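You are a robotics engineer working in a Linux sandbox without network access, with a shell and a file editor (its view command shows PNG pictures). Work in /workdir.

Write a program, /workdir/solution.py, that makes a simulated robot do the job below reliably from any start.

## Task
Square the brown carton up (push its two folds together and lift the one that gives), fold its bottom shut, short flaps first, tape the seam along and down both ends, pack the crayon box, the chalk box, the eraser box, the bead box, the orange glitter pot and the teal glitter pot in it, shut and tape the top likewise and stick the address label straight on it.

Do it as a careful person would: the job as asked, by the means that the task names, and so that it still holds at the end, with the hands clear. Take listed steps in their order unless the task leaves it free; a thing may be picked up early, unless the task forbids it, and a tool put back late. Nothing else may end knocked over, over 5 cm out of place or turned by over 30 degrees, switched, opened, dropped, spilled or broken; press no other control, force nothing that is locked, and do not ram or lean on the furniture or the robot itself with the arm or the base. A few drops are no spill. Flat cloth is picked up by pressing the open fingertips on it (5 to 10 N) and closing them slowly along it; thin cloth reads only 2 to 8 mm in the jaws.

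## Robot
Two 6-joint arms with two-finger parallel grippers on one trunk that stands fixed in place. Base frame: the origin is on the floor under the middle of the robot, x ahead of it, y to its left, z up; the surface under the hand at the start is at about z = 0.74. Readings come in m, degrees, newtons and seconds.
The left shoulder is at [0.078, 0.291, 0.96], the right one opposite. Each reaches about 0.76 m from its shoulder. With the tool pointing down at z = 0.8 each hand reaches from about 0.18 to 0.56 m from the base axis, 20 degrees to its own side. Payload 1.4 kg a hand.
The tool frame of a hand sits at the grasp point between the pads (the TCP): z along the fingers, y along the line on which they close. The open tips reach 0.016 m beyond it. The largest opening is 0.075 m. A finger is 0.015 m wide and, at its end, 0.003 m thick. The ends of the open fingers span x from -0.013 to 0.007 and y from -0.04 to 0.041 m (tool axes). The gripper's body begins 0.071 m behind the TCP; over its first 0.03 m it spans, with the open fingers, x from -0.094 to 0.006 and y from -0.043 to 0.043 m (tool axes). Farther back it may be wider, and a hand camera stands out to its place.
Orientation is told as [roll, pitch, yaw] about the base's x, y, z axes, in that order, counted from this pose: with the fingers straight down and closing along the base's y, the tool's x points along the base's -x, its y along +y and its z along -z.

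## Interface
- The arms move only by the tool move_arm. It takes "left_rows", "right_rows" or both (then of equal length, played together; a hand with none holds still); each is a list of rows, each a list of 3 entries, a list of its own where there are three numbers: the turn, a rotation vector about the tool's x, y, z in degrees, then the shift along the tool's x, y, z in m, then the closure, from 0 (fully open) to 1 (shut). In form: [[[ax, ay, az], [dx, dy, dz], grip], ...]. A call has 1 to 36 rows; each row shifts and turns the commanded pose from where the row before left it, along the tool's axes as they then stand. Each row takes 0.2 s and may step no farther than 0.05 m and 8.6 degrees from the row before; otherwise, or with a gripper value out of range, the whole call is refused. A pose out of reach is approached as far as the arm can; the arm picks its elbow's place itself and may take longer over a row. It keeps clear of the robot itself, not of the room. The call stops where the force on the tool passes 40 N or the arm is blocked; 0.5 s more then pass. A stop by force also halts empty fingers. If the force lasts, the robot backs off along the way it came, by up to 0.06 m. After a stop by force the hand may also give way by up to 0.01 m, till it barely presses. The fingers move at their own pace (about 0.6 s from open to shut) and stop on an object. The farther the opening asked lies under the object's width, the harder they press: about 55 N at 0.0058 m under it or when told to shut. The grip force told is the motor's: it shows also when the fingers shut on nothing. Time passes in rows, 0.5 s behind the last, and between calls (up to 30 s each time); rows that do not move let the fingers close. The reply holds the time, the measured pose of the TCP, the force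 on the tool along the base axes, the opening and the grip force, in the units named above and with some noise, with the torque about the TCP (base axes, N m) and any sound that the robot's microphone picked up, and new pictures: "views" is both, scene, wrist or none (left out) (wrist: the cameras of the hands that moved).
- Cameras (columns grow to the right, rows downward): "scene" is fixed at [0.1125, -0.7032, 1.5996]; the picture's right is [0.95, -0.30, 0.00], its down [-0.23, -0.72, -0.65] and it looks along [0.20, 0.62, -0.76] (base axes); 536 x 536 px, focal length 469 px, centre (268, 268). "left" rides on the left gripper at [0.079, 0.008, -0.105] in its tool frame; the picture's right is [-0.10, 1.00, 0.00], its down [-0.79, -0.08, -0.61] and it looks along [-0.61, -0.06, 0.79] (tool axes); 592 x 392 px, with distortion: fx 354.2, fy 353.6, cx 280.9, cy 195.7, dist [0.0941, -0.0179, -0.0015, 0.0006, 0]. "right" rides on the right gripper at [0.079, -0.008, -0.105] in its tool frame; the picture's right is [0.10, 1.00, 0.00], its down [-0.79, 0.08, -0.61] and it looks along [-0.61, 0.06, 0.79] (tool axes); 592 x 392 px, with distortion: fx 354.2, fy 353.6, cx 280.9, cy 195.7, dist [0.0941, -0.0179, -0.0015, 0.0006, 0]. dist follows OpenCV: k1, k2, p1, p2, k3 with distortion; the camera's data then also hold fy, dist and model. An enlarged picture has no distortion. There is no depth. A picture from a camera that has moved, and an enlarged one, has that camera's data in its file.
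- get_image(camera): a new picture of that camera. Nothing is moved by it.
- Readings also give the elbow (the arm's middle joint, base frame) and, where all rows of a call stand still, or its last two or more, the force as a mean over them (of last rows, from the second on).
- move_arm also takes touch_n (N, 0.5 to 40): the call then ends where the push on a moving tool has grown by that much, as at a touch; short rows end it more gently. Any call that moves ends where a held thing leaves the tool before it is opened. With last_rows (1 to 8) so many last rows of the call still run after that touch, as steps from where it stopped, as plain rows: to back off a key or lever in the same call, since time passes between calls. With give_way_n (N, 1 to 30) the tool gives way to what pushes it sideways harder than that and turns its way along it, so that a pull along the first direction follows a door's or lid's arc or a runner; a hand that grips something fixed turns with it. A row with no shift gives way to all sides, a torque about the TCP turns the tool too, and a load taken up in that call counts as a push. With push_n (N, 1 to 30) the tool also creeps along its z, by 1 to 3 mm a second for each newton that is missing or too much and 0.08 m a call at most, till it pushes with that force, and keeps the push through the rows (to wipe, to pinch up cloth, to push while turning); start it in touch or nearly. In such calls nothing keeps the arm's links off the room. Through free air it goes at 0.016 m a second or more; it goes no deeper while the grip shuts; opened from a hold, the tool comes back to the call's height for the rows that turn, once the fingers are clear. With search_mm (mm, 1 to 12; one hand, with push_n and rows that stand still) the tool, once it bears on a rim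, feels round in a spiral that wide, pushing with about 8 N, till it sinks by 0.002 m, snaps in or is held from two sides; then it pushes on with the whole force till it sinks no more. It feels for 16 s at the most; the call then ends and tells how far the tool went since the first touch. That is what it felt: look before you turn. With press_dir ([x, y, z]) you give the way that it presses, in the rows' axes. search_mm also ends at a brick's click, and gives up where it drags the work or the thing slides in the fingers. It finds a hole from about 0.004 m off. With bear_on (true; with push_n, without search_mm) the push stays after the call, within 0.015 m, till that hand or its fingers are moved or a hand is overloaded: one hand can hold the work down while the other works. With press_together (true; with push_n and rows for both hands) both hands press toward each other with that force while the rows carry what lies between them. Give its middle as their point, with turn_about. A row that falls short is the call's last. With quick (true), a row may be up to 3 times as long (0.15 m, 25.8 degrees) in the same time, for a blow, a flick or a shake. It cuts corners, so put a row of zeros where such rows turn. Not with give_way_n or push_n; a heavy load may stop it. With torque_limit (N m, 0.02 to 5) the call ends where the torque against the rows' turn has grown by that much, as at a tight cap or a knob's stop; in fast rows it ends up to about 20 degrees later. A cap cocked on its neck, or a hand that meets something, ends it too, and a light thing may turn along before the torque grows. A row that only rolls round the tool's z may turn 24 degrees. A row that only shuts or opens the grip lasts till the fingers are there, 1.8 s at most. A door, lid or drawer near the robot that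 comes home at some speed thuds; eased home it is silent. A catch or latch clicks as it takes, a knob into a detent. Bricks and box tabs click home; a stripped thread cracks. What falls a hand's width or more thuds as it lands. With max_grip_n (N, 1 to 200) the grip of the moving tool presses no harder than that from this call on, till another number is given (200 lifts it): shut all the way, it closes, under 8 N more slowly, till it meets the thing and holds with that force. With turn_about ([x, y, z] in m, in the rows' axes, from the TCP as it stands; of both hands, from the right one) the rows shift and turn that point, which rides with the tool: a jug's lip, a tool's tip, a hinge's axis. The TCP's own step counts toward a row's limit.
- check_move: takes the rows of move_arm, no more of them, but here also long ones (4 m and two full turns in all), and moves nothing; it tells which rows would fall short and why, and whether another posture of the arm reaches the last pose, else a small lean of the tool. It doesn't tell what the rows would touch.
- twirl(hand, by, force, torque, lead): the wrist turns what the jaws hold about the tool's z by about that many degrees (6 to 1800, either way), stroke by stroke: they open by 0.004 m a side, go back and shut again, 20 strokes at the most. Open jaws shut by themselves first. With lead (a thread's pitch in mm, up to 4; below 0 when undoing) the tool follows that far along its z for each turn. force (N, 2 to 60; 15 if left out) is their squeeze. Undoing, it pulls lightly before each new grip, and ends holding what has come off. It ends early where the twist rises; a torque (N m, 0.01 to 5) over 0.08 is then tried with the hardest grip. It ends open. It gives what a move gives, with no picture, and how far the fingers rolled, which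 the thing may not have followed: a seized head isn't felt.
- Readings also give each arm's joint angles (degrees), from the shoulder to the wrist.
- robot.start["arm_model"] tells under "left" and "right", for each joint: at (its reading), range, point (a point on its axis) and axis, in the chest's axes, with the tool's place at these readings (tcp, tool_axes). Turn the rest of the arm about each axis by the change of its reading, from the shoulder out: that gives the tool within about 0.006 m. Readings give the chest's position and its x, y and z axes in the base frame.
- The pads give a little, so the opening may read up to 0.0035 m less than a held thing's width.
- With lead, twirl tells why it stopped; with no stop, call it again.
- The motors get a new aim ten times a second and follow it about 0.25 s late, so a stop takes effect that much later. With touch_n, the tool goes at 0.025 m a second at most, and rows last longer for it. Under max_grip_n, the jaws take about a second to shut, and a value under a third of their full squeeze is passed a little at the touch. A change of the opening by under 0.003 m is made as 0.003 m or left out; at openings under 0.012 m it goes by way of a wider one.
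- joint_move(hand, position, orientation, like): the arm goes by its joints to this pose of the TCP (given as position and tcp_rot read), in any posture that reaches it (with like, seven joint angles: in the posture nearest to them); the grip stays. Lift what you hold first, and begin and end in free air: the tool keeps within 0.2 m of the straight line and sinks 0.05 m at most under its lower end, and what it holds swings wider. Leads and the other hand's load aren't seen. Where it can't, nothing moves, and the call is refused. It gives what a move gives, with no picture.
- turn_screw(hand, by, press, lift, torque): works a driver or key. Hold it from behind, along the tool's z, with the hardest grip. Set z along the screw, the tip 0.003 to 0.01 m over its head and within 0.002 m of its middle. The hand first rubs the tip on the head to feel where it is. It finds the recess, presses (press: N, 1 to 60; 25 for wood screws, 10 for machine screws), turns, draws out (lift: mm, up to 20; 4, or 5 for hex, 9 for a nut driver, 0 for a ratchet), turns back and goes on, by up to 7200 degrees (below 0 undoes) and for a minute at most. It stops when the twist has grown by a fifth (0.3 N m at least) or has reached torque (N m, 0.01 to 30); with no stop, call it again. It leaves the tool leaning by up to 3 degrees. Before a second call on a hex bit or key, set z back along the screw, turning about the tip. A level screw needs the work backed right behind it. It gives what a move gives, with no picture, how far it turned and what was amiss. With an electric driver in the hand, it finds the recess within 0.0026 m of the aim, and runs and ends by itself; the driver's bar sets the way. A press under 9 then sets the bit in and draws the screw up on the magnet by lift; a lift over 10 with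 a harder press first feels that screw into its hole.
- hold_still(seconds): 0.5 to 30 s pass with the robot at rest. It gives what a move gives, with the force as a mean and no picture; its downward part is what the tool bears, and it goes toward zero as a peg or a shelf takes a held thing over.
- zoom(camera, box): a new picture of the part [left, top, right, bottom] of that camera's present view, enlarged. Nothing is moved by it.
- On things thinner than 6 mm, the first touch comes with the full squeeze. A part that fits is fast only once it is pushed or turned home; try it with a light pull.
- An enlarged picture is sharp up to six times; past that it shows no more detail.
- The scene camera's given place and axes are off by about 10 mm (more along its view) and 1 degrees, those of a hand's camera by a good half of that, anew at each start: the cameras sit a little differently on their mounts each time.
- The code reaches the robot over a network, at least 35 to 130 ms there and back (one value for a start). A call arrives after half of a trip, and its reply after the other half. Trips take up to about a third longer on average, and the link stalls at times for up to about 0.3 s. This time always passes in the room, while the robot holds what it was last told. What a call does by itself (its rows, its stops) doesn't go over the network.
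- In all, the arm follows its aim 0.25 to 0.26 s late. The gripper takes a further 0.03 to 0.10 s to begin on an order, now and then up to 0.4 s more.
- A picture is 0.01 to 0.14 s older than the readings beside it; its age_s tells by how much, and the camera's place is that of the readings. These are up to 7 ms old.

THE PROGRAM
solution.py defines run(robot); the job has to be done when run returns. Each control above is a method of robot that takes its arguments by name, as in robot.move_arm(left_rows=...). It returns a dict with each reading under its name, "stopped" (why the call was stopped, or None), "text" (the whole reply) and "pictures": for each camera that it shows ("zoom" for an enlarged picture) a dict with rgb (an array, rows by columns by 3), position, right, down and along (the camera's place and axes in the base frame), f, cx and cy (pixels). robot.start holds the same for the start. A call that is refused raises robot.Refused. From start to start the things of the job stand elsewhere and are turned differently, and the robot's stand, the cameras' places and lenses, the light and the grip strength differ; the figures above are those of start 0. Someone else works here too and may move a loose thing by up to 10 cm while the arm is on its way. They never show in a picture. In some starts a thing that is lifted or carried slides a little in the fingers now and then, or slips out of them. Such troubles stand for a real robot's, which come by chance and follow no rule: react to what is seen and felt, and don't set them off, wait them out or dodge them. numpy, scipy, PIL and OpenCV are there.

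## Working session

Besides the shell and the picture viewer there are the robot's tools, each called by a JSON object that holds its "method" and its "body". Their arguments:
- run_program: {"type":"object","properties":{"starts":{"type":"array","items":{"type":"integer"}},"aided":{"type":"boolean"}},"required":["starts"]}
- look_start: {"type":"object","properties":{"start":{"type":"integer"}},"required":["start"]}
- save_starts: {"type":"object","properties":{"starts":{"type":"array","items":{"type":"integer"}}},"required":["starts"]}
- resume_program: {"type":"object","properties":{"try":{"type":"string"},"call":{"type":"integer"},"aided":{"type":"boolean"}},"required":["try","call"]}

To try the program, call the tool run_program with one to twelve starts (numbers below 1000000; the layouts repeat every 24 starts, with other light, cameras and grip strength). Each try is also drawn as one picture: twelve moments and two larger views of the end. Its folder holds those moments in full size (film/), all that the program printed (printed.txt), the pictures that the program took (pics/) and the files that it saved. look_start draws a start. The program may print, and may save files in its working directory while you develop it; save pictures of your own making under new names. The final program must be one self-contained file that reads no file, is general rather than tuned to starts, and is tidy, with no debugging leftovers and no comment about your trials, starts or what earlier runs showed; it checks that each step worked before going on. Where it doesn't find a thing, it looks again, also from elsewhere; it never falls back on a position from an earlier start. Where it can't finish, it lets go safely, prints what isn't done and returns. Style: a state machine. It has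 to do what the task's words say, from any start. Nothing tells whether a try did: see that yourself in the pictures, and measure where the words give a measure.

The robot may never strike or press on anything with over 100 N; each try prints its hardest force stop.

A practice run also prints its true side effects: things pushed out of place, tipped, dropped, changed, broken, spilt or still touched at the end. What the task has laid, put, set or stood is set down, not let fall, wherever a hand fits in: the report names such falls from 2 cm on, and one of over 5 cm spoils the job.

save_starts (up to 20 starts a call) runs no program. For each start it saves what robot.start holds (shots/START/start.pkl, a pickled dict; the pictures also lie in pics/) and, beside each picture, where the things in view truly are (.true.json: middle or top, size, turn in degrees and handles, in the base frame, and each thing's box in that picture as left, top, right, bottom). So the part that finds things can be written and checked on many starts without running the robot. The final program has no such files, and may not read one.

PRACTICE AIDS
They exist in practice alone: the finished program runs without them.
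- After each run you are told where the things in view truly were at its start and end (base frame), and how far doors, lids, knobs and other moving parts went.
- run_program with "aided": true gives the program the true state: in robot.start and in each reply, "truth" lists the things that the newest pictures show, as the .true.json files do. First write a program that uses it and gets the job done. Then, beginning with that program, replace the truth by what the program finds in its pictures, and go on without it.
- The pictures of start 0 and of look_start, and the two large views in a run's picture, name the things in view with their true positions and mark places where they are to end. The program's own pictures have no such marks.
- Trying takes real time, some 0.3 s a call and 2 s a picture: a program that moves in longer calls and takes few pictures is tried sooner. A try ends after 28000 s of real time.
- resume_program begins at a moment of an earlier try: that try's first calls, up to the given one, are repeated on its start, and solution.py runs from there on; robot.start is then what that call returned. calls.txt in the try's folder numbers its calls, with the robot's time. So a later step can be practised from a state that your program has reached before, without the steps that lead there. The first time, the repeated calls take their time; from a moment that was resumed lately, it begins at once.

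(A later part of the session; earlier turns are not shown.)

```bash
cd /workdir; grep -n "244\|stop" runs/170_start341/calls.txt | cut -c1-260 | head; cat runs/170_start341/printed.txt | cut -c1-200 | head -20; n=$(grep -n "244 N\|stopped" runs/170_start341/calls.txt | head -1 | cut -d: -f1); sed -n "$((n-12)),$((n+2))p" runs/170_start341/calls.txt | cut -c1-250; sed -n 136,215p src/g3_tape.py
```

```text
244:244 473.6 s move_arm
tape: the tape does not unwind
letting go: stopped in row 3 (right hand): the force on the tool passed its limit at 244 N (the readings are fro
The carton is packed, taped and labelled.
        push = vec(push_x, 0, push_z)
        self.body.move(right=(self.pose(x, z, lean), self.seam.R @ push), speed=.05)
        short = vec(x, 0, z) - self.roller
        self.trim = np.clip(self.trim + .6 * (short - dot(short, unit(push)) * unit(push)), -.025, .025)
        log("  #%d" % self.body.robot.calls, ints(vec(1000 * x, 1000 * z, lean, push_x, push_z)), ints(1000 * self.roller), "trim", ints(1000 * self.trim))
        if .005 - END < self.roller[0] < END - .02 and self.roller[2] < -.005:
            raise Trouble("the carton has given way to the gun")

    def begin(self):
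        """Up the far wall, over its edge and on until the roller holds both flaps.

        The soft arm springs ahead from the edge. So the push turns downward as soon as the roller is up on it."""
        wall = -END - ROLLER_RADIUS
        self.body.approach("right", self.pose(wall - .03, -LEG, -15), None, 0)
        self.body.move(right=self.pose(wall - .014, -LEG, -15), speed=.05)
        self.body.settle("right")
        self.trim[2], self.body.heard = .008, ""
        self.roll(wall, -LEG, -15, 3)
        wall = self.roller[0]
        for z in (-LEG, -.031, -.022, -.015):
            self.roll(wall, z, -15, 5)
        if "rip" not in self.body.heard:
            raise Trouble("the tape does not unwind")
        climbed = rounded = 0
        while True:
            x, _, z = self.roller
            wall = x if z < -.004 else wall
            if x > wall + .014:
                break
            if climbed + rounded > 24:
                raise Trouble("the roller does not get over the edge")
            if x < wall + .0095:
                self.roll(wall, min(.003 * climbed - .011, z + .012, .024), -15, max(.4 * climbed - 2, 2))
                climbed += 1
            else:
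                self.trim[::2] = 0
                self.roll(x + .003, max(z, .004), -15, min(2 + .6 * rounded, 6), -1 - .2 * rounded)
                rounded += 1
        self.trim[::2] = 0
        for x in np.linspace(max(x - .008, wall + .02), -.02, 5):
            self.roll(x, ROLLER_RADIUS, 25 + 250 * x, 0, -6)
            if self.roller[2] < -.005:
                raise Trouble("the roller has not got over the edge")

    def finish(self):
        """Along the seam, over the near edge and down the wall, ever harder until tape is heard to unwind there.

        Then tip the blade into the tape."""
        for x in (.01, .045, .075, END - .01):
            self.roll(x, ROLLER_RADIUS, 25 + 250 * x, 0, -6)
        top = self.roller[2]
        for _ in range(12):
            x, _, z = self.roller
            if z < top - ROLLER_RADIUS - .005:
                break
            round_edge = np.degrees(np.arccos(np.clip(1 - (top - z - .002) / ROLLER_RADIUS, 0, 1)))
            ahead = min(round_edge + 20, 90)
            self.roll(x + .007 * cos(ahead), z - .007 * sin(ahead), 52, -3 * sin(round_edge), -3 * cos(round_edge))
        wall, self.trim[0] = self.roller[0], 0
        self.roll(wall, min(-.015, self.roller[2]), 52, -9)
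        if self.roller[2] > -LEG / 2:
            self.body.heard = ""
        for push in (9, 12, 15):
            for z in (-.03, -LEG):
                self.roll(wall, z, 52, -push)
            if "rip" in self.body.heard:
                break
        for lean in (38, 25):
            self.roll(wall, -LEG, lean, -7)
        self.body.move(right=[(self.pose(wall + .035, -.04, 25), FREE), self.pose(wall + .04, .05, 25)], speed=.08)

    def hold_down(self, carton):
        """Move the left hand from the seam to the left flap, to hold the carton against the gun.

        The more the near end is turned toward the left arm, the nearer to it that arm must press to stay out of the way."""
        ways = stack([self.pose(*key) for key in ((-.02, .012, 20), (.04, .012, 35), (.09, .012, 48), (.12, .01, 52), (.12, -LEG, 52),
                                                  (.16, .05, 25))])
        along = np.clip(-.008 * (carton.pose.yaw + 35), 0, .05)
        put_finger(self.body, "left", [self.seam @ vec(along, -.06, .002)], carton, 18, self.arm.angles(ways))sed: invalid option -- '1'
Usage: sed [OPTION]... {script-only-if-no-other-script} [input-file]...

  -n, --quiet, --silent
                 suppress automatic printing of pattern space
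      --debug
                 annotate program execution
  -e script, --expression=script
                 add the script to the commands to be executed
  -f script-file, --file=script-file
                 add the contents of script-file to the commands to be executed
  --follow-symlinks
                 follow symlinks when processing in place
  -i[SUFFIX], --in-place[=SUFFIX]
                 edit files in place (makes backup if SUFFIX supplied)
  -l N, --line-length=N
                 specify the desired line-wrap length for the 'l' command
  --posix
                 disable all GNU extensions.
  -E, -r, --regexp-extended
                 use extended regular expressions in the script
                 (for portability use POSIX -E).
  -s, --separate
                 consider files as separate rather than as a single,
                 continuous long stream.
      --sandbox
                 operate in sandbox mode (disable e/r/w commands).
  -u, --unbuffered
                 load minimal amounts of data from the input files and flush
                 the output buffers more often
  -z, --null-data
                 separate lines by NUL characters
      --help     display this help and exit
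      --version  output version information and exit

If no -e, --expression, -f, or --file option is given, then the first
non-option argument is taken as the sed script to interpret.  All
remaining arguments are names of input files; if no input files are
specified, then the standard input is read.

GNU sed home page: <https://www.gnu.org/software/sed/>.
General help using GNU software: <https://www.gnu.org/gethelp/>.
```

```bash
cd /workdir; sed -i "s/R={.*/R={'red tape gun':(345,376)}/" dev/o_7.py; cd dev; python3 o_7.py | tail -5; cd ..; cat > tmp/e.py <<'E'
exec(open('dev/ed.py').read())
sub('c_cam','coloured(camera.rgb, (98, 178), (.13, .4), (70, 999))','coloured(camera.rgb, (70, 182), (.13, .44), (70, 999))')
sub('g7_see','''    return coloured(rgb, (14, 35), (.57, 1), (150, 999)) | coloured(rgb, (14, 27), (.46, 1), (170, 999))''',
'''    """The paler it looks, the redder than the board it must be."""
    return (coloured(rgb, (14, 35), (.57, 1), (150, 999)) | coloured(rgb, (14, 27), (.43, 1), (165, 999))
            | coloured(rgb, (13, 24.5), (.32, 1), (160, 999)))''')
sub('g7_see','hued((174, 196), (.38, 1))','hued((174, 196), (.34, 1))')
sub('g7_see','''def is_yellow(rgb):''','''def is_red(rgb):
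    return coloured(rgb, (348, 372), (.42, 1), (45, 999)) | coloured(rgb, (356, 372), (.28, 1), (140, 999))


def is_yellow(rgb):''')
sub('g7_see','tint(hued((348, 372), (.42, 1)), -.6)','tint(is_red, -.6)')
E
python3 tmp/e.py; cp tmp/lib.py tmp/lib_old.py; cat src/*.py > tmp/lib.py; cd dev; time python3 o_4.py; sed -n 1,30p ../src/a_head.py; sed -n 125,215p ../src/b_arm.py
```

```text
red tape gun 39
    [361.2  361.29 361.89 362.71 363.81 365.07 367.63]
    [0.57 0.57 0.58 0.61 0.66 0.73 0.84]
    [147.15 177.32 196.67 207.63 221.65 226.71 230.14]
    [((22, 'right'), 362.57, 0.57, 203.84, 182.0), ((101, 'left'), 363.24, 0.57, 207.63, 164.0), ((120, 'right'), 362.22, 0.58, 220.35, 157.0), ((120, 'scene'), 362.84, 0.58, 201.36, 152.0)]
337 (443,-241,740) 1 [0.82 1.54 1.  ]
337 (456,-60,790) 120 [1.   1.21 1.  ]
[ 26.12   0.35 221.78]
[134.68   0.23 152.54]
[  1.7    0.38 207.5 ]
[ 11.22   0.92 109.32]
011_zoom [('(500,25)', 93.0), ('(500,25)', -87.0), ('(503,30)', -86.9)] 78 78
099_zoom [('(500,25)', 93.0), ('(500,25)', -87.0), ('(503,31)', -86.9)] 76 76
100_zoom [('(500,25)', 93.0), ('(500,25)', -87.0), ('(503,31)', -86.9)] 75 75
179_zoom [('(500,25)', 93.0), ('(500,25)', -87.0), ('(503,31)', -87.0)] 76 76
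180_zoom [('(500,25)', 93.0), ('(500,25)', -87.0), ('(503,31)', -87.0)] 75 75
256_zoom [('(500,25)', 93.0), ('(500,25)', -87.0), ('(503,31)', -87.0)] 75 75
257_zoom [('(500,25)', 93.0), ('(500,25)', -87.0), ('(503,31)', -86.9)] 75 75
331_zoom [('(500,25)', 93.0), ('(500,25)', -87.0), ('(503,31)', -86.9)] 75 75
332_zoom [('(500,25)', 93.0), ('(500,25)', -87.0), ('(503,31)', -86.9)] 76 76
406_zoom [('(500,25)', 93.0), ('(500,25)', -87.0), ('(503,31)', -86.9)] 75 75
407_zoom [('(500,25)', 93.0), ('(500,25)', -87.0), ('(503,31)', -86.9)] 76 76
[('019_left', 55), ('023_left', 64), ('026_left', 43), ('030_left', 56), ('034_left', 30), ('037_left', 60), ('041_left', 73), ('044_left', 66), ('048_left', 72), ('052_left', 54), ('056_left', 50), ('061_right', 65), ('065_right', 57), ('068_right', 65), ('072_right', 60), ('075_right', 50), ('079_right', 44), ('082_right', 53), ('086_right', 55), ('089_right', 55), ('093_right', 61), ('096_right', 66)]
(589,150,740) [0.67 1.51 1.  ]
(611,178,740) [0.73 1.19 1.  ]
pot [ 21.48   0.42 187.73] board [ 34.77   0.38 178.55] [0.737 0.781 0.813]
pot [[[106.45 128.07 132.81 131.02 129.89]
  [ 19.17  35.37 129.26 132.8  129.65]
  [ 19.01  19.32 106.96 128.33 132.19]
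  [ 18.3   19.43  90.88 128.69 129.19]
  [ 19.43  26.21 122.7  127.22 133.23]]

 [[  0.17   0.21   0.23   0.21   0.21]
  [  0.41   0.3    0.21   0.23   0.23]
  [  0.4    0.4    0.19   0.22   0.23]
  [  0.38   0.39   0.21   0.2    0.21]
  [  0.4    0.36   0.21   0.22   0.24]]] board [[ 33.97  33.56]
 [  0.38   0.39]
 [176.17 174.48]] [0.885 0.893 0.917]
gun [0.91 1.66 1.  ]
feeder [1.   1.68 1.  ]
crayon box [0.23 1.11 1.  ]
chalk box [0.19 0.85 1.  ]
eraser box [0.36 1.53 1.  ]
bead box [0.27 1.28 1.  ]
orange glitter pot [0.67 1.51 1.  ]
teal glitter pot [0.69 1.62 1.  ]
"""Erect, tape, pack, close and label a carton with two soft arms.

The job is a state machine (class Job). The arms first calibrate themselves on the flat carton.
Lengths are in metres, angles in degrees, places in the robot's base frame.
"""
import re
from collections import Counter, namedtuple
from contextlib import suppress

import cv2
import numpy as np
from scipy import ndimage
from scipy.optimize import least_squares
from scipy.spatial.transform import Rotation, Slerp

X, Y, Z = np.eye(3)
HANDS = ("left", "right")
SIDE = {"left": 1.0, "right": -1.0}
TABLE = 0.74


class Trouble(Exception):
    """A step did not work and could not be put right."""


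# ---------------------------------------------------------------- geometry

def vec(*numbers):
    return np.array(numbers, float)


def drawn_back(pose, distance):
    return pose.shifted(-distance * pose.R[:, 2])


def closure(width):
    return float(np.clip(1 - width / WIDEST, 0, 1))


class Arm:
    """One arm: its calibration, its last readings and what it was last told."""

    def __init__(self, hand, reply):
        self.hand, self.foot = hand, vec(.06, .3 * SIDE[hand], .919)
        self.errors = USUAL_ERRORS.copy()
        self.sent = read_pose(reply, hand)
        self.aim = joint_angles(hand, self.sent)
        self.lead = self.bias = np.zeros(6)
        self.force = np.zeros(3)
        self.carry()
        self.read(reply)
        self.astray = True
        self.grip = closure(self.width)
        picture = reply["pictures"][hand]
        self.mount = self.sent.inverse() @ Camera(picture).pose

    def read(self, reply):
        self.q = joint_angles(self.hand, read_pose(reply, self.hand))
        self.width, self.joints = reply[self.hand + "_gripper_width"], list(reply[self.hand + "_joint angles"])

    def carry(self, held=None, balls=np.zeros((0, 4)), weight=0.0, weight_at=np.zeros(3)):
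        """Note what the hand holds: its frame in the tool's axes, balls that cover it and its weight."""
        frame = BASE if held is None else held
        self.held, self.load = held, np.c_[frame @ balls[:, :3], balls[:, 3]]
        self.weight, self.weight_at, self.presses_at = weight, frame @ weight_at, TIP

    @property
    def pinching(self):
        return self.grip == 1 and self.width > .0012

    def pose_at(self, q):
        p, R, _ = true_chain(self.hand, q, self.errors)
        return Pose(p[0], R[0])

    @property
    def strain(self):
        """How far each motor is behind its command."""
        return self.aim + self.lead + self.bias - self.q

    def bias_for(self, q, force):
        """How far beyond these angles the soft motors must be sent to bear the load and press."""
        if not self.weight and not force.any():
            return np.zeros(6)
        return (levers(self.hand, q, self.presses_at) @ force
                + levers(self.hand, q, self.weight_at)[..., 2] * self.weight) / STIFFNESS

    def force_for(self, deflection):
        """The force at the pressing point that best explains so much give in the motors."""
        per_newton = levers(self.hand, self.q, self.presses_at) / STIFFNESS[:, None]
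        return np.linalg.lstsq(per_newton / FRICTION[:, None], deflection / FRICTION, rcond=None)[0]

    @property
    def wanting(self):
        """The further force that would bring the hand to its aim."""
        return self.force_for(self.aim - self.q + WIND_UP * self.strain)

    @property
    def pose(self):
        return self.pose_at(self.q - WIND_UP * self.strain)

    @property
    def aimed(self):
        return self.pose_at(self.aim)

    @property
    def tip(self):
        return self.pose @ TIP

    @property
    def lag(self):
        return self.tip - self.aimed @ TIP

    def angles(self, pose):
        """The motor angles that really bring the tool to a pose, or to each of a stack of poses."""
        foot = foot_error(self.hand, self.errors).inverse()
        q = joint_angles(self.hand, Pose(foot @ pose.p, foot.R @ pose.R))
        return q - joint_errors(self.hand, q.reshape(-1, 6), self.errors).reshape(q.shape)

    def room(self, *poses):
        return float(room_in_joints(self.angles(stack(poses))).min())

real	0m9.884s
user	0m9.855s
sys	0m0.156s
```

```bash
cd /workdir; cat > tmp/e.py <<'E'
exec(open('dev/ed.py').read())
sub('g3_tape','''    arm.carry()
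    out = drawn_back(pose, .045 * (pose.R[2, 2] > -.5))
    body.move(right=[pose] + [closure(arm.width + .018)] * 3 + [out, out.shifted(.07 * Z)], speed=.1)''',
'''    body.unload("right")
    out = drawn_back(arm.aimed, .045 * (pose.R[2, 2] > -.5))
    body.move(right=[closure(arm.width + .018)] * 3 + [out, out.shifted(.07 * Z)], speed=.1)''')
sub('d_body','''    def bear(self, hand, way''','''    def unload(self, hand):
        """Let the table take over the held thing's weight, by degrees.

        Then stop straining toward the aim, or the hand would spring there when the jaws open."""
        arm = self.arms[hand]
        for arm.weight in np.linspace(arm.weight, 0, 4)[1:]:
            self.play({hand: [(arm.aim, arm.grip, FREE)]})
        arm.carry()
        arm.aim, arm.lead = arm.q, np.zeros(6)
        self.play({hand: [(arm.aim, arm.grip, FREE)] * 2})

    def bear(self, hand, way''')
sub('g7_see','''                if name == "gun" and fit.own < .72:''','''                if name == "gun" and self.gun_handled and fit.own < .72:''')
sub('g7_see','''        self.body, self.places = body, {}''','''        self.body, self.places, self.gun_handled = body, {}, False''')
sub('h_job','''                self.gun_rest = self.gun_rest or eyes.places["gun"]
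''','''                self.gun_rest, eyes.gun_handled = self.gun_rest or eyes.places["gun"], True
''')
sub('g7_see','''    def seek(self, *names):
        """Look for things all over the table; give the names of those that were not found.
''','''    def seek(self, *names, first=0):
        """Look for things all over the table, from the `first` overview on; give the names of those that were not found.
''')
sub('g7_see','for camera in self.overviews(missing):','for camera in islice(self.overviews(missing), first, None):')
sub('g7_see','''        self.find(name)
        return False

    def gone''','''        if near(self.find(name), was, .008, 5) and name == "gun":
            self.seek(name, first=1)
        return False

    def gone''')
sub('a_head','from contextlib import suppress\n','from contextlib import suppress\nfrom itertools import islice\n')
E
python3 tmp/e.py; cat src/*.py > tmp/lib.py
cat > dev/o_8.py <<'E'
exec(open('o_3.py').read())
import os, lib_old
for d in sorted(glob.glob('/workdir/runs/%s_start*'%sys.argv[1])):
    r=os.path.basename(d); z=sorted(int(os.path.basename(f).split('_')[0]) for f in glob.glob(d+'/pics/*_zoom.png'))
    ks=[k for k in z if 92<k<135 and all(k+j in z for j in range(4)) and k+4 not in z] or [k for k in z if 92<k<135 and all(k+j in z for j in range(4))]
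    ks=[k for k in z if 92<k<135 and all(k+j in z for j in range(4)) and (lambda a,b:abs(a['f']-b['f'])<1 and a['cx']-b['cx']>400 and a['cy']-b['cy']>400)(*[json.load(open(d+'/pics/%03d_zoom.json'%i)) for i in (k,k+3)])]
    if not ks: continue
    c=over(r,ks[0]); c.confine(table_top(c),.03); s=r[-3:]
    for n in ('gun','orange glitter pot','teal glitter pot'):
        f,o=spot(c,LOOKS[n]),spot(c,lib_old.LOOKS[n]); s+=' | %s %.2f %.2f (%.2f %.2f) d%d %d'%(n[:3],f.own,f.contrast,o.own,o.contrast,1000*norm(f.found.p-o.found.p) if o.found else -1,wrap(f.found.yaw-o.found.yaw) if o.found else 0)
    for n in ('chalk box','crayon box'): f=spot(c,LOOKS[n]); s+=' | %s %.2f %.2f'%(n[:3],f.own,f.contrast)
    print(s,flush=True)
E
cd dev; time (python3 o_8.py 168 > ../tmp/a.txt 2>&1 & python3 o_8.py 170 > ../tmp/b.txt 2>&1; wait); cat ../tmp/a.txt ../tmp/b.txt
```

```text
Traceback (most recent call last):
  File "/workdir/dev/o_8.py", line 10, in <module>
    f,o=spot(c,LOOKS[n]),spot(c,lib_old.LOOKS[n]); s+=' | %s %.2f %.2f (%.2f %.2f) d%d %d'%(n[:3],f.own,f.contrast,o.own,o.contrast,1000*norm(f.found.p-o.found.p) if o.found else -1,wrap(f.found.yaw-o.found.yaw) if o.found else 0)
                         ~~~~^^^^^^^^^^^^^^^^^^^^
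  File "/workdir/tmp/lib.py", line 2599, in spot
    fit = locate([camera], look, level(*(at - anchor)[:2], TABLE, 0) @ look.lying, size / 3, look.yaws)
                                 ~~~~~~~~~~~~~~~~~~~~~~~~~~~~~~~~~~~~^~~~~~~~~~~~
  File "/workdir/tmp/lib.py", line 92, in __matmul__
    return self.p + np.asarray(other, float) @ self.R.T
                    ~~~~~~~~~~^^^^^^^^^^^^^^
ValueError: setting an array element with a sequence. The requested array has an inhomogeneous shape after 2 dimensions. The detected shape was (2, 3) + inhomogeneous part.
Traceback (most recent call last):
  File "/workdir/dev/o_8.py", line 10, in <module>
    f,o=spot(c,LOOKS[n]),spot(c,lib_old.LOOKS[n]); s+=' | %s %.2f %.2f (%.2f %.2f) d%d %d'%(n[:3],f.own,f.contrast,o.own,o.contrast,1000*norm(f.found.p-o.found.p) if o.found else -1,wrap(f.found.yaw-o.found.yaw) if o.found else 0)
                         ~~~~^^^^^^^^^^^^^^^^^^^^
  File "/workdir/tmp/lib.py", line 2599, in spot
    fit = locate([camera], look, level(*(at - anchor)[:2], TABLE, 0) @ look.lying, size / 3, look.yaws)
                                 ~~~~~~~~~~~~~~~~~~~~~~~~~~~~~~~~~~~~^~~~~~~~~~~~
  File "/workdir/tmp/lib.py", line 92, in __matmul__
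    return self.p + np.asarray(other, float) @ self.R.T
                    ~~~~~~~~~~^^^^^^^^^^^^^^
ValueError: setting an array element with a sequence. The requested array has an inhomogeneous shape after 2 dimensions. The detected shape was (2, 3) + inhomogeneous part.
real	0m1.513s
user	0m2.611s
sys	0m0.285s
```

```bash
cd /workdir/dev; sed -i 's/spot(c,lib_old.LOOKS\[n\])/spot(c,Look(*lib_old.LOOKS[n][:2]))/' o_8.py; time (python3 o_8.py 168 > ../tmp/a.txt 2>&1 & python3 o_8.py 170 > ../tmp/b.txt 2>&1; wait); cat ../tmp/a.txt ../tmp/b.txt
```

```text
324 | gun 0.94 1.70 (0.93 1.69) d0 0 | ora 0.85 1.79 (0.84 1.79) d0 0 | tea 0.82 1.77 (0.81 1.76) d0 0 | cha 0.30 1.27 | cra 0.53 1.65
325 | gun 0.90 1.63 (0.90 1.63) d0 0 | ora 0.71 1.63 (0.70 1.63) d0 0 | tea 0.65 1.59 (0.64 1.59) d1 0 | cha 0.29 1.21 | cra 0.49 1.63
326 | gun 0.90 1.64 (0.90 1.63) d0 0 | ora 0.69 1.65 (0.69 1.65) d0 0 | tea 0.74 1.68 (0.74 1.68) d0 0 | cha 0.32 1.28 | cra 0.47 1.59
327 | gun 0.91 1.64 (0.90 1.63) d1 0 | ora 0.75 1.42 (0.75 1.41) d0 0 | tea 0.78 1.74 (0.78 1.74) d0 0 | cha 0.29 1.26 | cra 0.42 1.08
328 | gun 0.88 1.61 (0.87 1.59) d1 0 | ora 0.83 1.53 (0.82 1.53) d0 0 | tea 0.88 1.84 (0.88 1.84) d0 0 | cha 0.36 1.32 | cra 0.46 1.35
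329 | gun 0.92 1.67 (0.90 1.65) d0 0 | ora 0.78 1.67 (0.76 1.67) d0 0 | tea 0.82 1.82 (0.82 1.81) d0 0 | cha 0.29 1.28 | cra 0.45 1.59
330 | gun 0.92 1.67 (0.91 1.64) d0 0 | ora 0.71 1.66 (0.70 1.66) d0 0 | tea 0.76 1.70 (0.76 1.70) d0 0 | cha 0.27 1.16 | cra 0.49 1.57
331 | gun 0.90 1.62 (0.88 1.59) d0 0 | ora 0.70 1.67 (0.70 1.67) d0 0 | tea 0.68 1.63 (0.68 1.62) d0 0 | cha 0.30 1.22 | cra 0.47 1.49
332 | gun 0.97 1.75 (0.97 1.74) d0 0 | ora 0.66 1.53 (0.65 1.52) d0 0 | tea 0.67 1.64 (0.67 1.63) d0 0 | cha 0.34 1.20 | cra 0.49 1.54
333 | gun 0.91 1.64 (0.91 1.63) d0 0 | ora 0.76 1.71 (0.75 1.70) d0 0 | tea 0.70 1.68 (0.70 1.68) d0 0 | cha 0.31 1.26 | cra 0.36 1.51
334 | gun 0.90 1.62 (0.89 1.61) d0 0 | ora 0.73 1.52 (0.73 1.49) d0 0 | tea 0.71 1.68 (0.71 1.68) d0 0 | cha 0.31 1.17 | cra 0.54 1.24
335 | gun 0.88 1.59 (0.88 1.59) d0 0 | ora 0.78 1.62 (0.77 1.62) d0 0 | tea 0.70 1.69 (0.70 1.69) d0 0 | cha 0.33 1.20 | cra 0.49 1.33
336 | gun 0.92 1.67 (0.91 1.66) d1 0 | ora 0.66 1.71 (0.66 1.71) d0 0 | tea 0.70 1.63 (0.70 1.63) d0 0 | cha 0.47 1.49 | cra 0.46 1.59
337 | gun 0.82 1.54 (0.68 1.14) d107 -120 | ora 0.43 1.42 (0.43 1.42) d0 0 | tea 0.51 1.51 (0.51 1.51) d0 0 | cha 0.55 1.42 | cra 0.60 1.62
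338 | gun 0.95 1.67 (0.93 1.63) d0 0 | ora 0.81 1.51 (0.81 1.51) d0 0 | tea 0.79 1.80 (0.78 1.79) d0 0 | cha 0.40 1.38 | cra 0.40 1.20
339 | gun 0.89 1.61 (0.89 1.60) d0 0 | ora 0.46 1.58 (0.46 1.58) d0 0 | tea 0.47 1.43 (0.46 1.43) d0 0 | cha 0.39 1.05 | cra 0.59 1.71
340 | gun 0.92 1.67 (0.91 1.66) d0 0 | ora 0.88 1.79 (0.88 1.79) d0 0 | tea 0.84 1.81 (0.84 1.80) d0 0 | cha 0.44 1.47 | cra 0.46 1.57
341 | gun 0.91 1.66 (0.90 1.65) d0 0 | ora 0.76 1.66 (0.76 1.66) d0 0 | tea 0.72 1.67 (0.71 1.67) d0 0 | cha 0.25 1.15 | cra 0.48 1.55
342 | gun 0.94 1.69 (0.93 1.68) d0 0 | ora 0.72 1.65 (0.71 1.64) d0 0 | tea 0.77 1.74 (0.77 1.74) d0 0 | cha 0.42 1.32 | cra 0.42 1.49
344 | gun 0.91 1.66 (0.90 1.64) d0 0 | ora 0.75 1.53 (0.74 1.53) d0 0 | tea 0.87 1.83 (0.86 1.82) d0 0 | cha 0.31 1.23 | cra 0.34 1.29
345 | gun 0.91 1.65 (0.89 1.63) d0 0 | ora 0.70 1.73 (0.70 1.73) d0 0 | tea 0.71 1.65 (0.71 1.65) d0 0 | cha 0.34 1.31 | cra 0.45 1.43
346 | gun 0.91 1.66 (0.89 1.62) d0 0 | ora 0.67 1.51 (0.09 1.11) d0 0 | tea 0.69 1.62 (0.68 1.62) d0 0 | cha 0.19 0.85 | cra 0.23 1.11
347 | gun 0.93 1.68 (0.93 1.68) d0 0 | ora 0.79 1.72 (0.79 1.72) d0 0 | tea 0.77 1.72 (0.76 1.72) d0 0 | cha 0.29 1.21 | cra 0.47 1.54
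real	0m31.370s
user	0m58.937s
sys	0m0.374s
```

```bash
cd /workdir; cat > tmp/e.py <<'E'
exec(open('dev/ed.py').read())
sub('g7_see','return fit.own > .2 and fit.contrast > .8','return fit.own > .17 and fit.contrast > .8')
sub('c_cam','''    return coloured(rgb, (20, 46), (.25, .56), (110, 999))''','''    """Brown, or pale yellow where the picture is too bright."""
    return coloured(rgb, (20, 46), (.25, .56), (110, 999)) | coloured(rgb, (46, 60), (.22, .36), (155, 999))''')
E
python3 tmp/e.py; cat src/*.py > tmp/lib.py; python3 dev/strip.py; python3 dev/lint.py solution.py; diff old/clean_170.py solution.py; python3 -c "import solution"; grep -n "is_board" solution.py
```

```text
LEFT 1489 the jaws (parts -1 to 0 of the way); only then do they shut."""
3419 lines; longest 149
unused local board_at_slit outer
undefined set()
8a9
> from itertools import islice
512c513,514
<     return coloured(rgb, (20, 46), (.25, .56), (110, 999))
---
>     """Brown, or pale yellow where the picture is too bright."""
>     return coloured(rgb, (20, 46), (.25, .56), (110, 999)) | coloured(rgb, (46, 60), (.22, .36), (155, 999))
517c519
<     table = coloured(camera.rgb, (98, 178), (.13, .4), (70, 999)) & camera.within(corners)
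---
>     table = coloured(camera.rgb, (70, 182), (.13, .44), (70, 999)) & camera.within(corners)
735a738,748
>     def unload(self, hand):
>         """Let the table take over the held thing's weight, by degrees.
> 
>         Then stop straining toward the aim, or the hand would spring there when the jaws open."""
>         arm = self.arms[hand]
>         for arm.weight in np.linspace(arm.weight, 0, 4)[1:]:
>             self.play({hand: [(arm.aim, arm.grip, FREE)]})
>         arm.carry()
>         arm.aim, arm.lead = arm.q, np.zeros(6)
>         self.play({hand: [(arm.aim, arm.grip, FREE)] * 2})
> 
1902,1904c1915,1917
<     arm.carry()
<     out = drawn_back(pose, .045 * (pose.R[2, 2] > -.5))
<     body.move(right=[pose] + [closure(arm.width + .018)] * 3 + [out, out.shifted(.07 * Z)], speed=.1)
---
>     body.unload("right")
>     out = drawn_back(arm.aimed, .045 * (pose.R[2, 2] > -.5))
>     body.move(right=[closure(arm.width + .018)] * 3 + [out, out.shifted(.07 * Z)], speed=.1)
2423c2436,2442
<     return coloured(rgb, (14, 35), (.57, 1), (150, 999)) | coloured(rgb, (14, 27), (.46, 1), (170, 999))
---
>     """The paler it looks, the redder than the board it must be."""
>     return (coloured(rgb, (14, 35), (.57, 1), (150, 999)) | coloured(rgb, (14, 27), (.43, 1), (165, 999))
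>             | coloured(rgb, (13, 24.5), (.32, 1), (160, 999)))
> 
> 
> def is_red(rgb):
>     return coloured(rgb, (348, 372), (.42, 1), (45, 999)) | coloured(rgb, (356, 372), (.28, 1), (140, 999))
2446c2465
<            "orange glitter pot": is_orange, "teal glitter pot": hued((174, 196), (.38, 1))}
---
>            "orange glitter pot": is_orange, "teal glitter pot": hued((174, 196), (.34, 1))}
2450c2469
< RED, HANDLE = tint(hued((348, 372), (.42, 1)), -.6), brick((-.153, -.028, .013), (-.028, -.006, .045))
---
> RED, HANDLE = tint(is_red, -.6), brick((-.153, -.028, .013), (-.028, -.006, .045))
2678c2697
<     return fit.own > .2 and fit.contrast > .8 and fit.seen > seen
---
>     return fit.own > .17 and fit.contrast > .8 and fit.seen > seen
2695c2714
<         self.body, self.places = body, {}
---
>         self.body, self.places, self.gun_handled = body, {}, False
2736,2737c2755,2756
<     def seek(self, *names):
<         """Look for things all over the table; give the names of those that were not found.
---
>     def seek(self, *names, first=0):
>         """Look for things all over the table, from the `first` overview on; give the names of those that were not found.
2741c2760
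<         for camera in self.overviews(missing):
---
>         for camera in islice(self.overviews(missing), first, None):
2744c2763
<                 if name == "gun" and fit.own < .72:
---
>                 if name == "gun" and self.gun_handled and fit.own < .72:
2767c2786,2787
<         self.find(name)
---
>         if near(self.find(name), was, .008, 5) and name == "gun":
>             self.seek(name, first=1)
3050c3070
<                 self.gun_rest = self.gun_rest or eyes.places["gun"]
---
>                 self.gun_rest, eyes.gun_handled = self.gun_rest or eyes.places["gun"], True
512:def is_board(rgb):
1066:    return np.where(is_board(inner) & is_table(outer) & (drop > 5), drop, 0)
1071:    return np.where(is_board(inner) & (near_outer[..., 0] < .75 * inner[..., 0]) & (drop > 12), drop, 0)
1104:    evidence = (is_board(colours).astype(np.float32) - is_table(colours)) * camera.shows(pixels)
```

{"method": "run_program", "body": {"starts": [337,346]}}

```text
start 337: the program ran to its end; ended at 1849 s after 946 calls; force stops 0; side effects: none; picture: runs/172_start337/film.png
truly, at the start (base frame, m): brown carton middle [0.44, 0.002, 0.742], turned -26.0 degrees; crayon box middle [0.404, 0.368, 0.75], turned -170.0 degrees; brown carton inside top [0.423, -0.033, 0.818], turned -26.0 degrees; chalk box middle [0.745, 0.254, 0.752], turned -130.0 degrees; eraser box middle [0.515, 0.347, 0.754], turned -71.0 degrees; bead box middle [0.466, 0.203, 0.755], turned 23.0 degrees; orange glitter pot middle [0.365, 0.236, 0.761], turned -97.0 degrees; teal glitter pot middle [0.307, 0.358, 0.761], turned 37.0 degrees; address label middle [0.484, -0.483, 0.815], turned -86.0 degrees; brown carton left bottom flap middle [0.378, -0.056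, 0.748], turned to 0.0 degrees (shut 90.0, open 0.0); brown carton front bottom flap middle [0.403, -0.073, 0.742], turned to 0.0 degrees (shut 90.0, open 0.0); brown carton left wall middle [0.413, 0.016, 0.748], turned to 2.0 degrees (shut 90.0, open 0.0); brown carton left top flap middle [0.448, 0.087, 0.748], turned to 0.0 degrees (shut 90.0, open 0.0); brown carton back bottom flap middle [0.538, -0.139, 0.751], turned to 0.0 degrees (shut 90.0, open 0.0); red tape gun middle [0.483, -0.25, 0.769], turned -2.0 degrees; brown carton front top flap middle [0.477, 0.078, 0.742], turned to 0.0 degrees (shut 90.0, open 0.0)
truly, at the end (base frame, m): brown carton middle [0.451, -0.11, 0.787], turned 155.0 degrees; address label middle [0.471, -0.064, 0.835], turned 66.0 degrees; label feeder middle [0.51, -0.481, 0.777], turned -86.0 degrees
truly, parts that move: brown carton left bottom flap turns from 90 (shut) to 0 (open) degrees: 0 at the start, 0 to 106.4 on the way, 89.7 at the end; brown carton front bottom flap turns from 90 (shut) to 0 (open) degrees: 0 at the start, -1.7 to 90.3 on the way, 90 at the end; brown carton left wall turns from 90 (shut) to 0 (open) degrees: 2 at the start, 2 to 127.6 on the way, 87.4 at the end; brown carton left top flap turns from 90 (shut) to 0 (open) degrees: 0 at the start, -2.9 to 108.5 on the way, 89.8 at the end; brown carton back bottom flap turns from 90 (shut) to 0 (open) degrees: 0 at the start, -6.9 to 90.3 on the way, 90 at the end; brown carton front top flap turns from 90 (shut) to 0 (open) degrees: 0 at the start, 0 to 90.3 on the way, 90.1 at the end; brown carton back top flap turns from 90 (shut) to 0 (open) degrees: 0 at the start, -0.6 to 90.3 on the way, 90.1 at the end; brown carton back wall turns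 from 90 (shut) to 0 (open) degrees: 178 at the start, 52.4 to 178 on the way, 92.6 at the end
The carton is packed, taped and labelled.

start 346: the program ran to its end; ended at 1905 s after 1023 calls; force stops 0; side effects: none; picture: runs/172_start346/film.png
truly, at the start (base frame, m): brown carton middle [0.479, -0.036, 0.742], turned -124.0 degrees; crayon box middle [0.583, 0.32, 0.75], turned 55.0 degrees; brown carton inside top [0.446, -0.015, 0.818], turned -124.0 degrees; chalk box middle [0.424, 0.419, 0.752], turned -169.0 degrees; eraser box middle [0.308, 0.052, 0.754], turned 178.0 degrees; bead box middle [0.37, 0.155, 0.755], turned 73.0 degrees; orange glitter pot middle [0.582, 0.17, 0.761], turned 123.0 degrees; teal glitter pot middle [0.346, 0.318, 0.761], turned 37.0 degrees; address label middle [0.411, -0.507, 0.815], turned -78.0 degrees; brown carton back bottom flap middle [0.326, -0.115, 0.751], turned to 0.0 degrees (shut 90.0, open 0.0); brown carton back wall middle [0.396, -0.161, 0.751], turned to 178.0 degrees (shut 90.0, open 0.0); brown carton front bottom flap middle [0.409, 0.01, 0.742], turned to 0.0 degrees (shut 90.0, open 0.0); brown carton left bottom flap middle [0.429, 0.033, 0.748], turned to 0.0 degrees (shut 90.0, open 0.0); brown carton left wall middle [0.495, -0.011, 0.748], turned to 2.0 degrees (shut 90.0, open 0.0); brown carton back top flap middle [0.466, -0.208, 0.751], turned to 0.0 degrees (shut 90.0, open 0.0); brown carton front top flap middle [0.549, -0.083, 0.742], turned to 0.0 degrees (shut 90.0, open 0.0)
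truly, at the end (base frame, m): brown carton middle [0.42, -0.095, 0.787], turned 137.0 degrees; address label middle [0.447, -0.062, 0.835], turned -132.0 degrees; label feeder middle [0.436, -0.501, 0.777], turned -78.0 degrees
truly, parts that move: brown carton back bottom flap turns from 90 (shut) to 0 (open) degrees: 0 at the start, -6.1 to 90.3 on the way, 90 at the end; brown carton back wall turns from 90 (shut) to 0 (open) degrees: 178 at the start, 51.7 to 178 on the way, 92.6 at the end; brown carton front bottom flap turns from 90 (shut) to 0 (open) degrees: 0 at the start, -0.4 to 90.3 on the way, 90 at the end; brown carton left bottom flap turns from 90 (shut) to 0 (open) degrees: 0 at the start, -0.1 to 110.1 on the way, 89.7 at the end; brown carton left wall turns from 90 (shut) to 0 (open) degrees: 2 at the start, 2 to 128.3 on the way, 87.4 at the end; brown carton back top flap turns from 90 (shut) to 0 (open) degrees: 0 at the start, -0.6 to 90.3 on the way, 90.2 at the end; brown carton front top flap turns from 90 (shut) to 0 (open) degrees: 0 at the start, 0 to 90.3 on the way, 90.2 at the end; brown carton left top flap turns from 90 (shut) to 0 (open) degrees: 0 at the start, -4.2 to 105.7 on the way, 89.9 at the end
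The carton is packed, taped and labelled.
```

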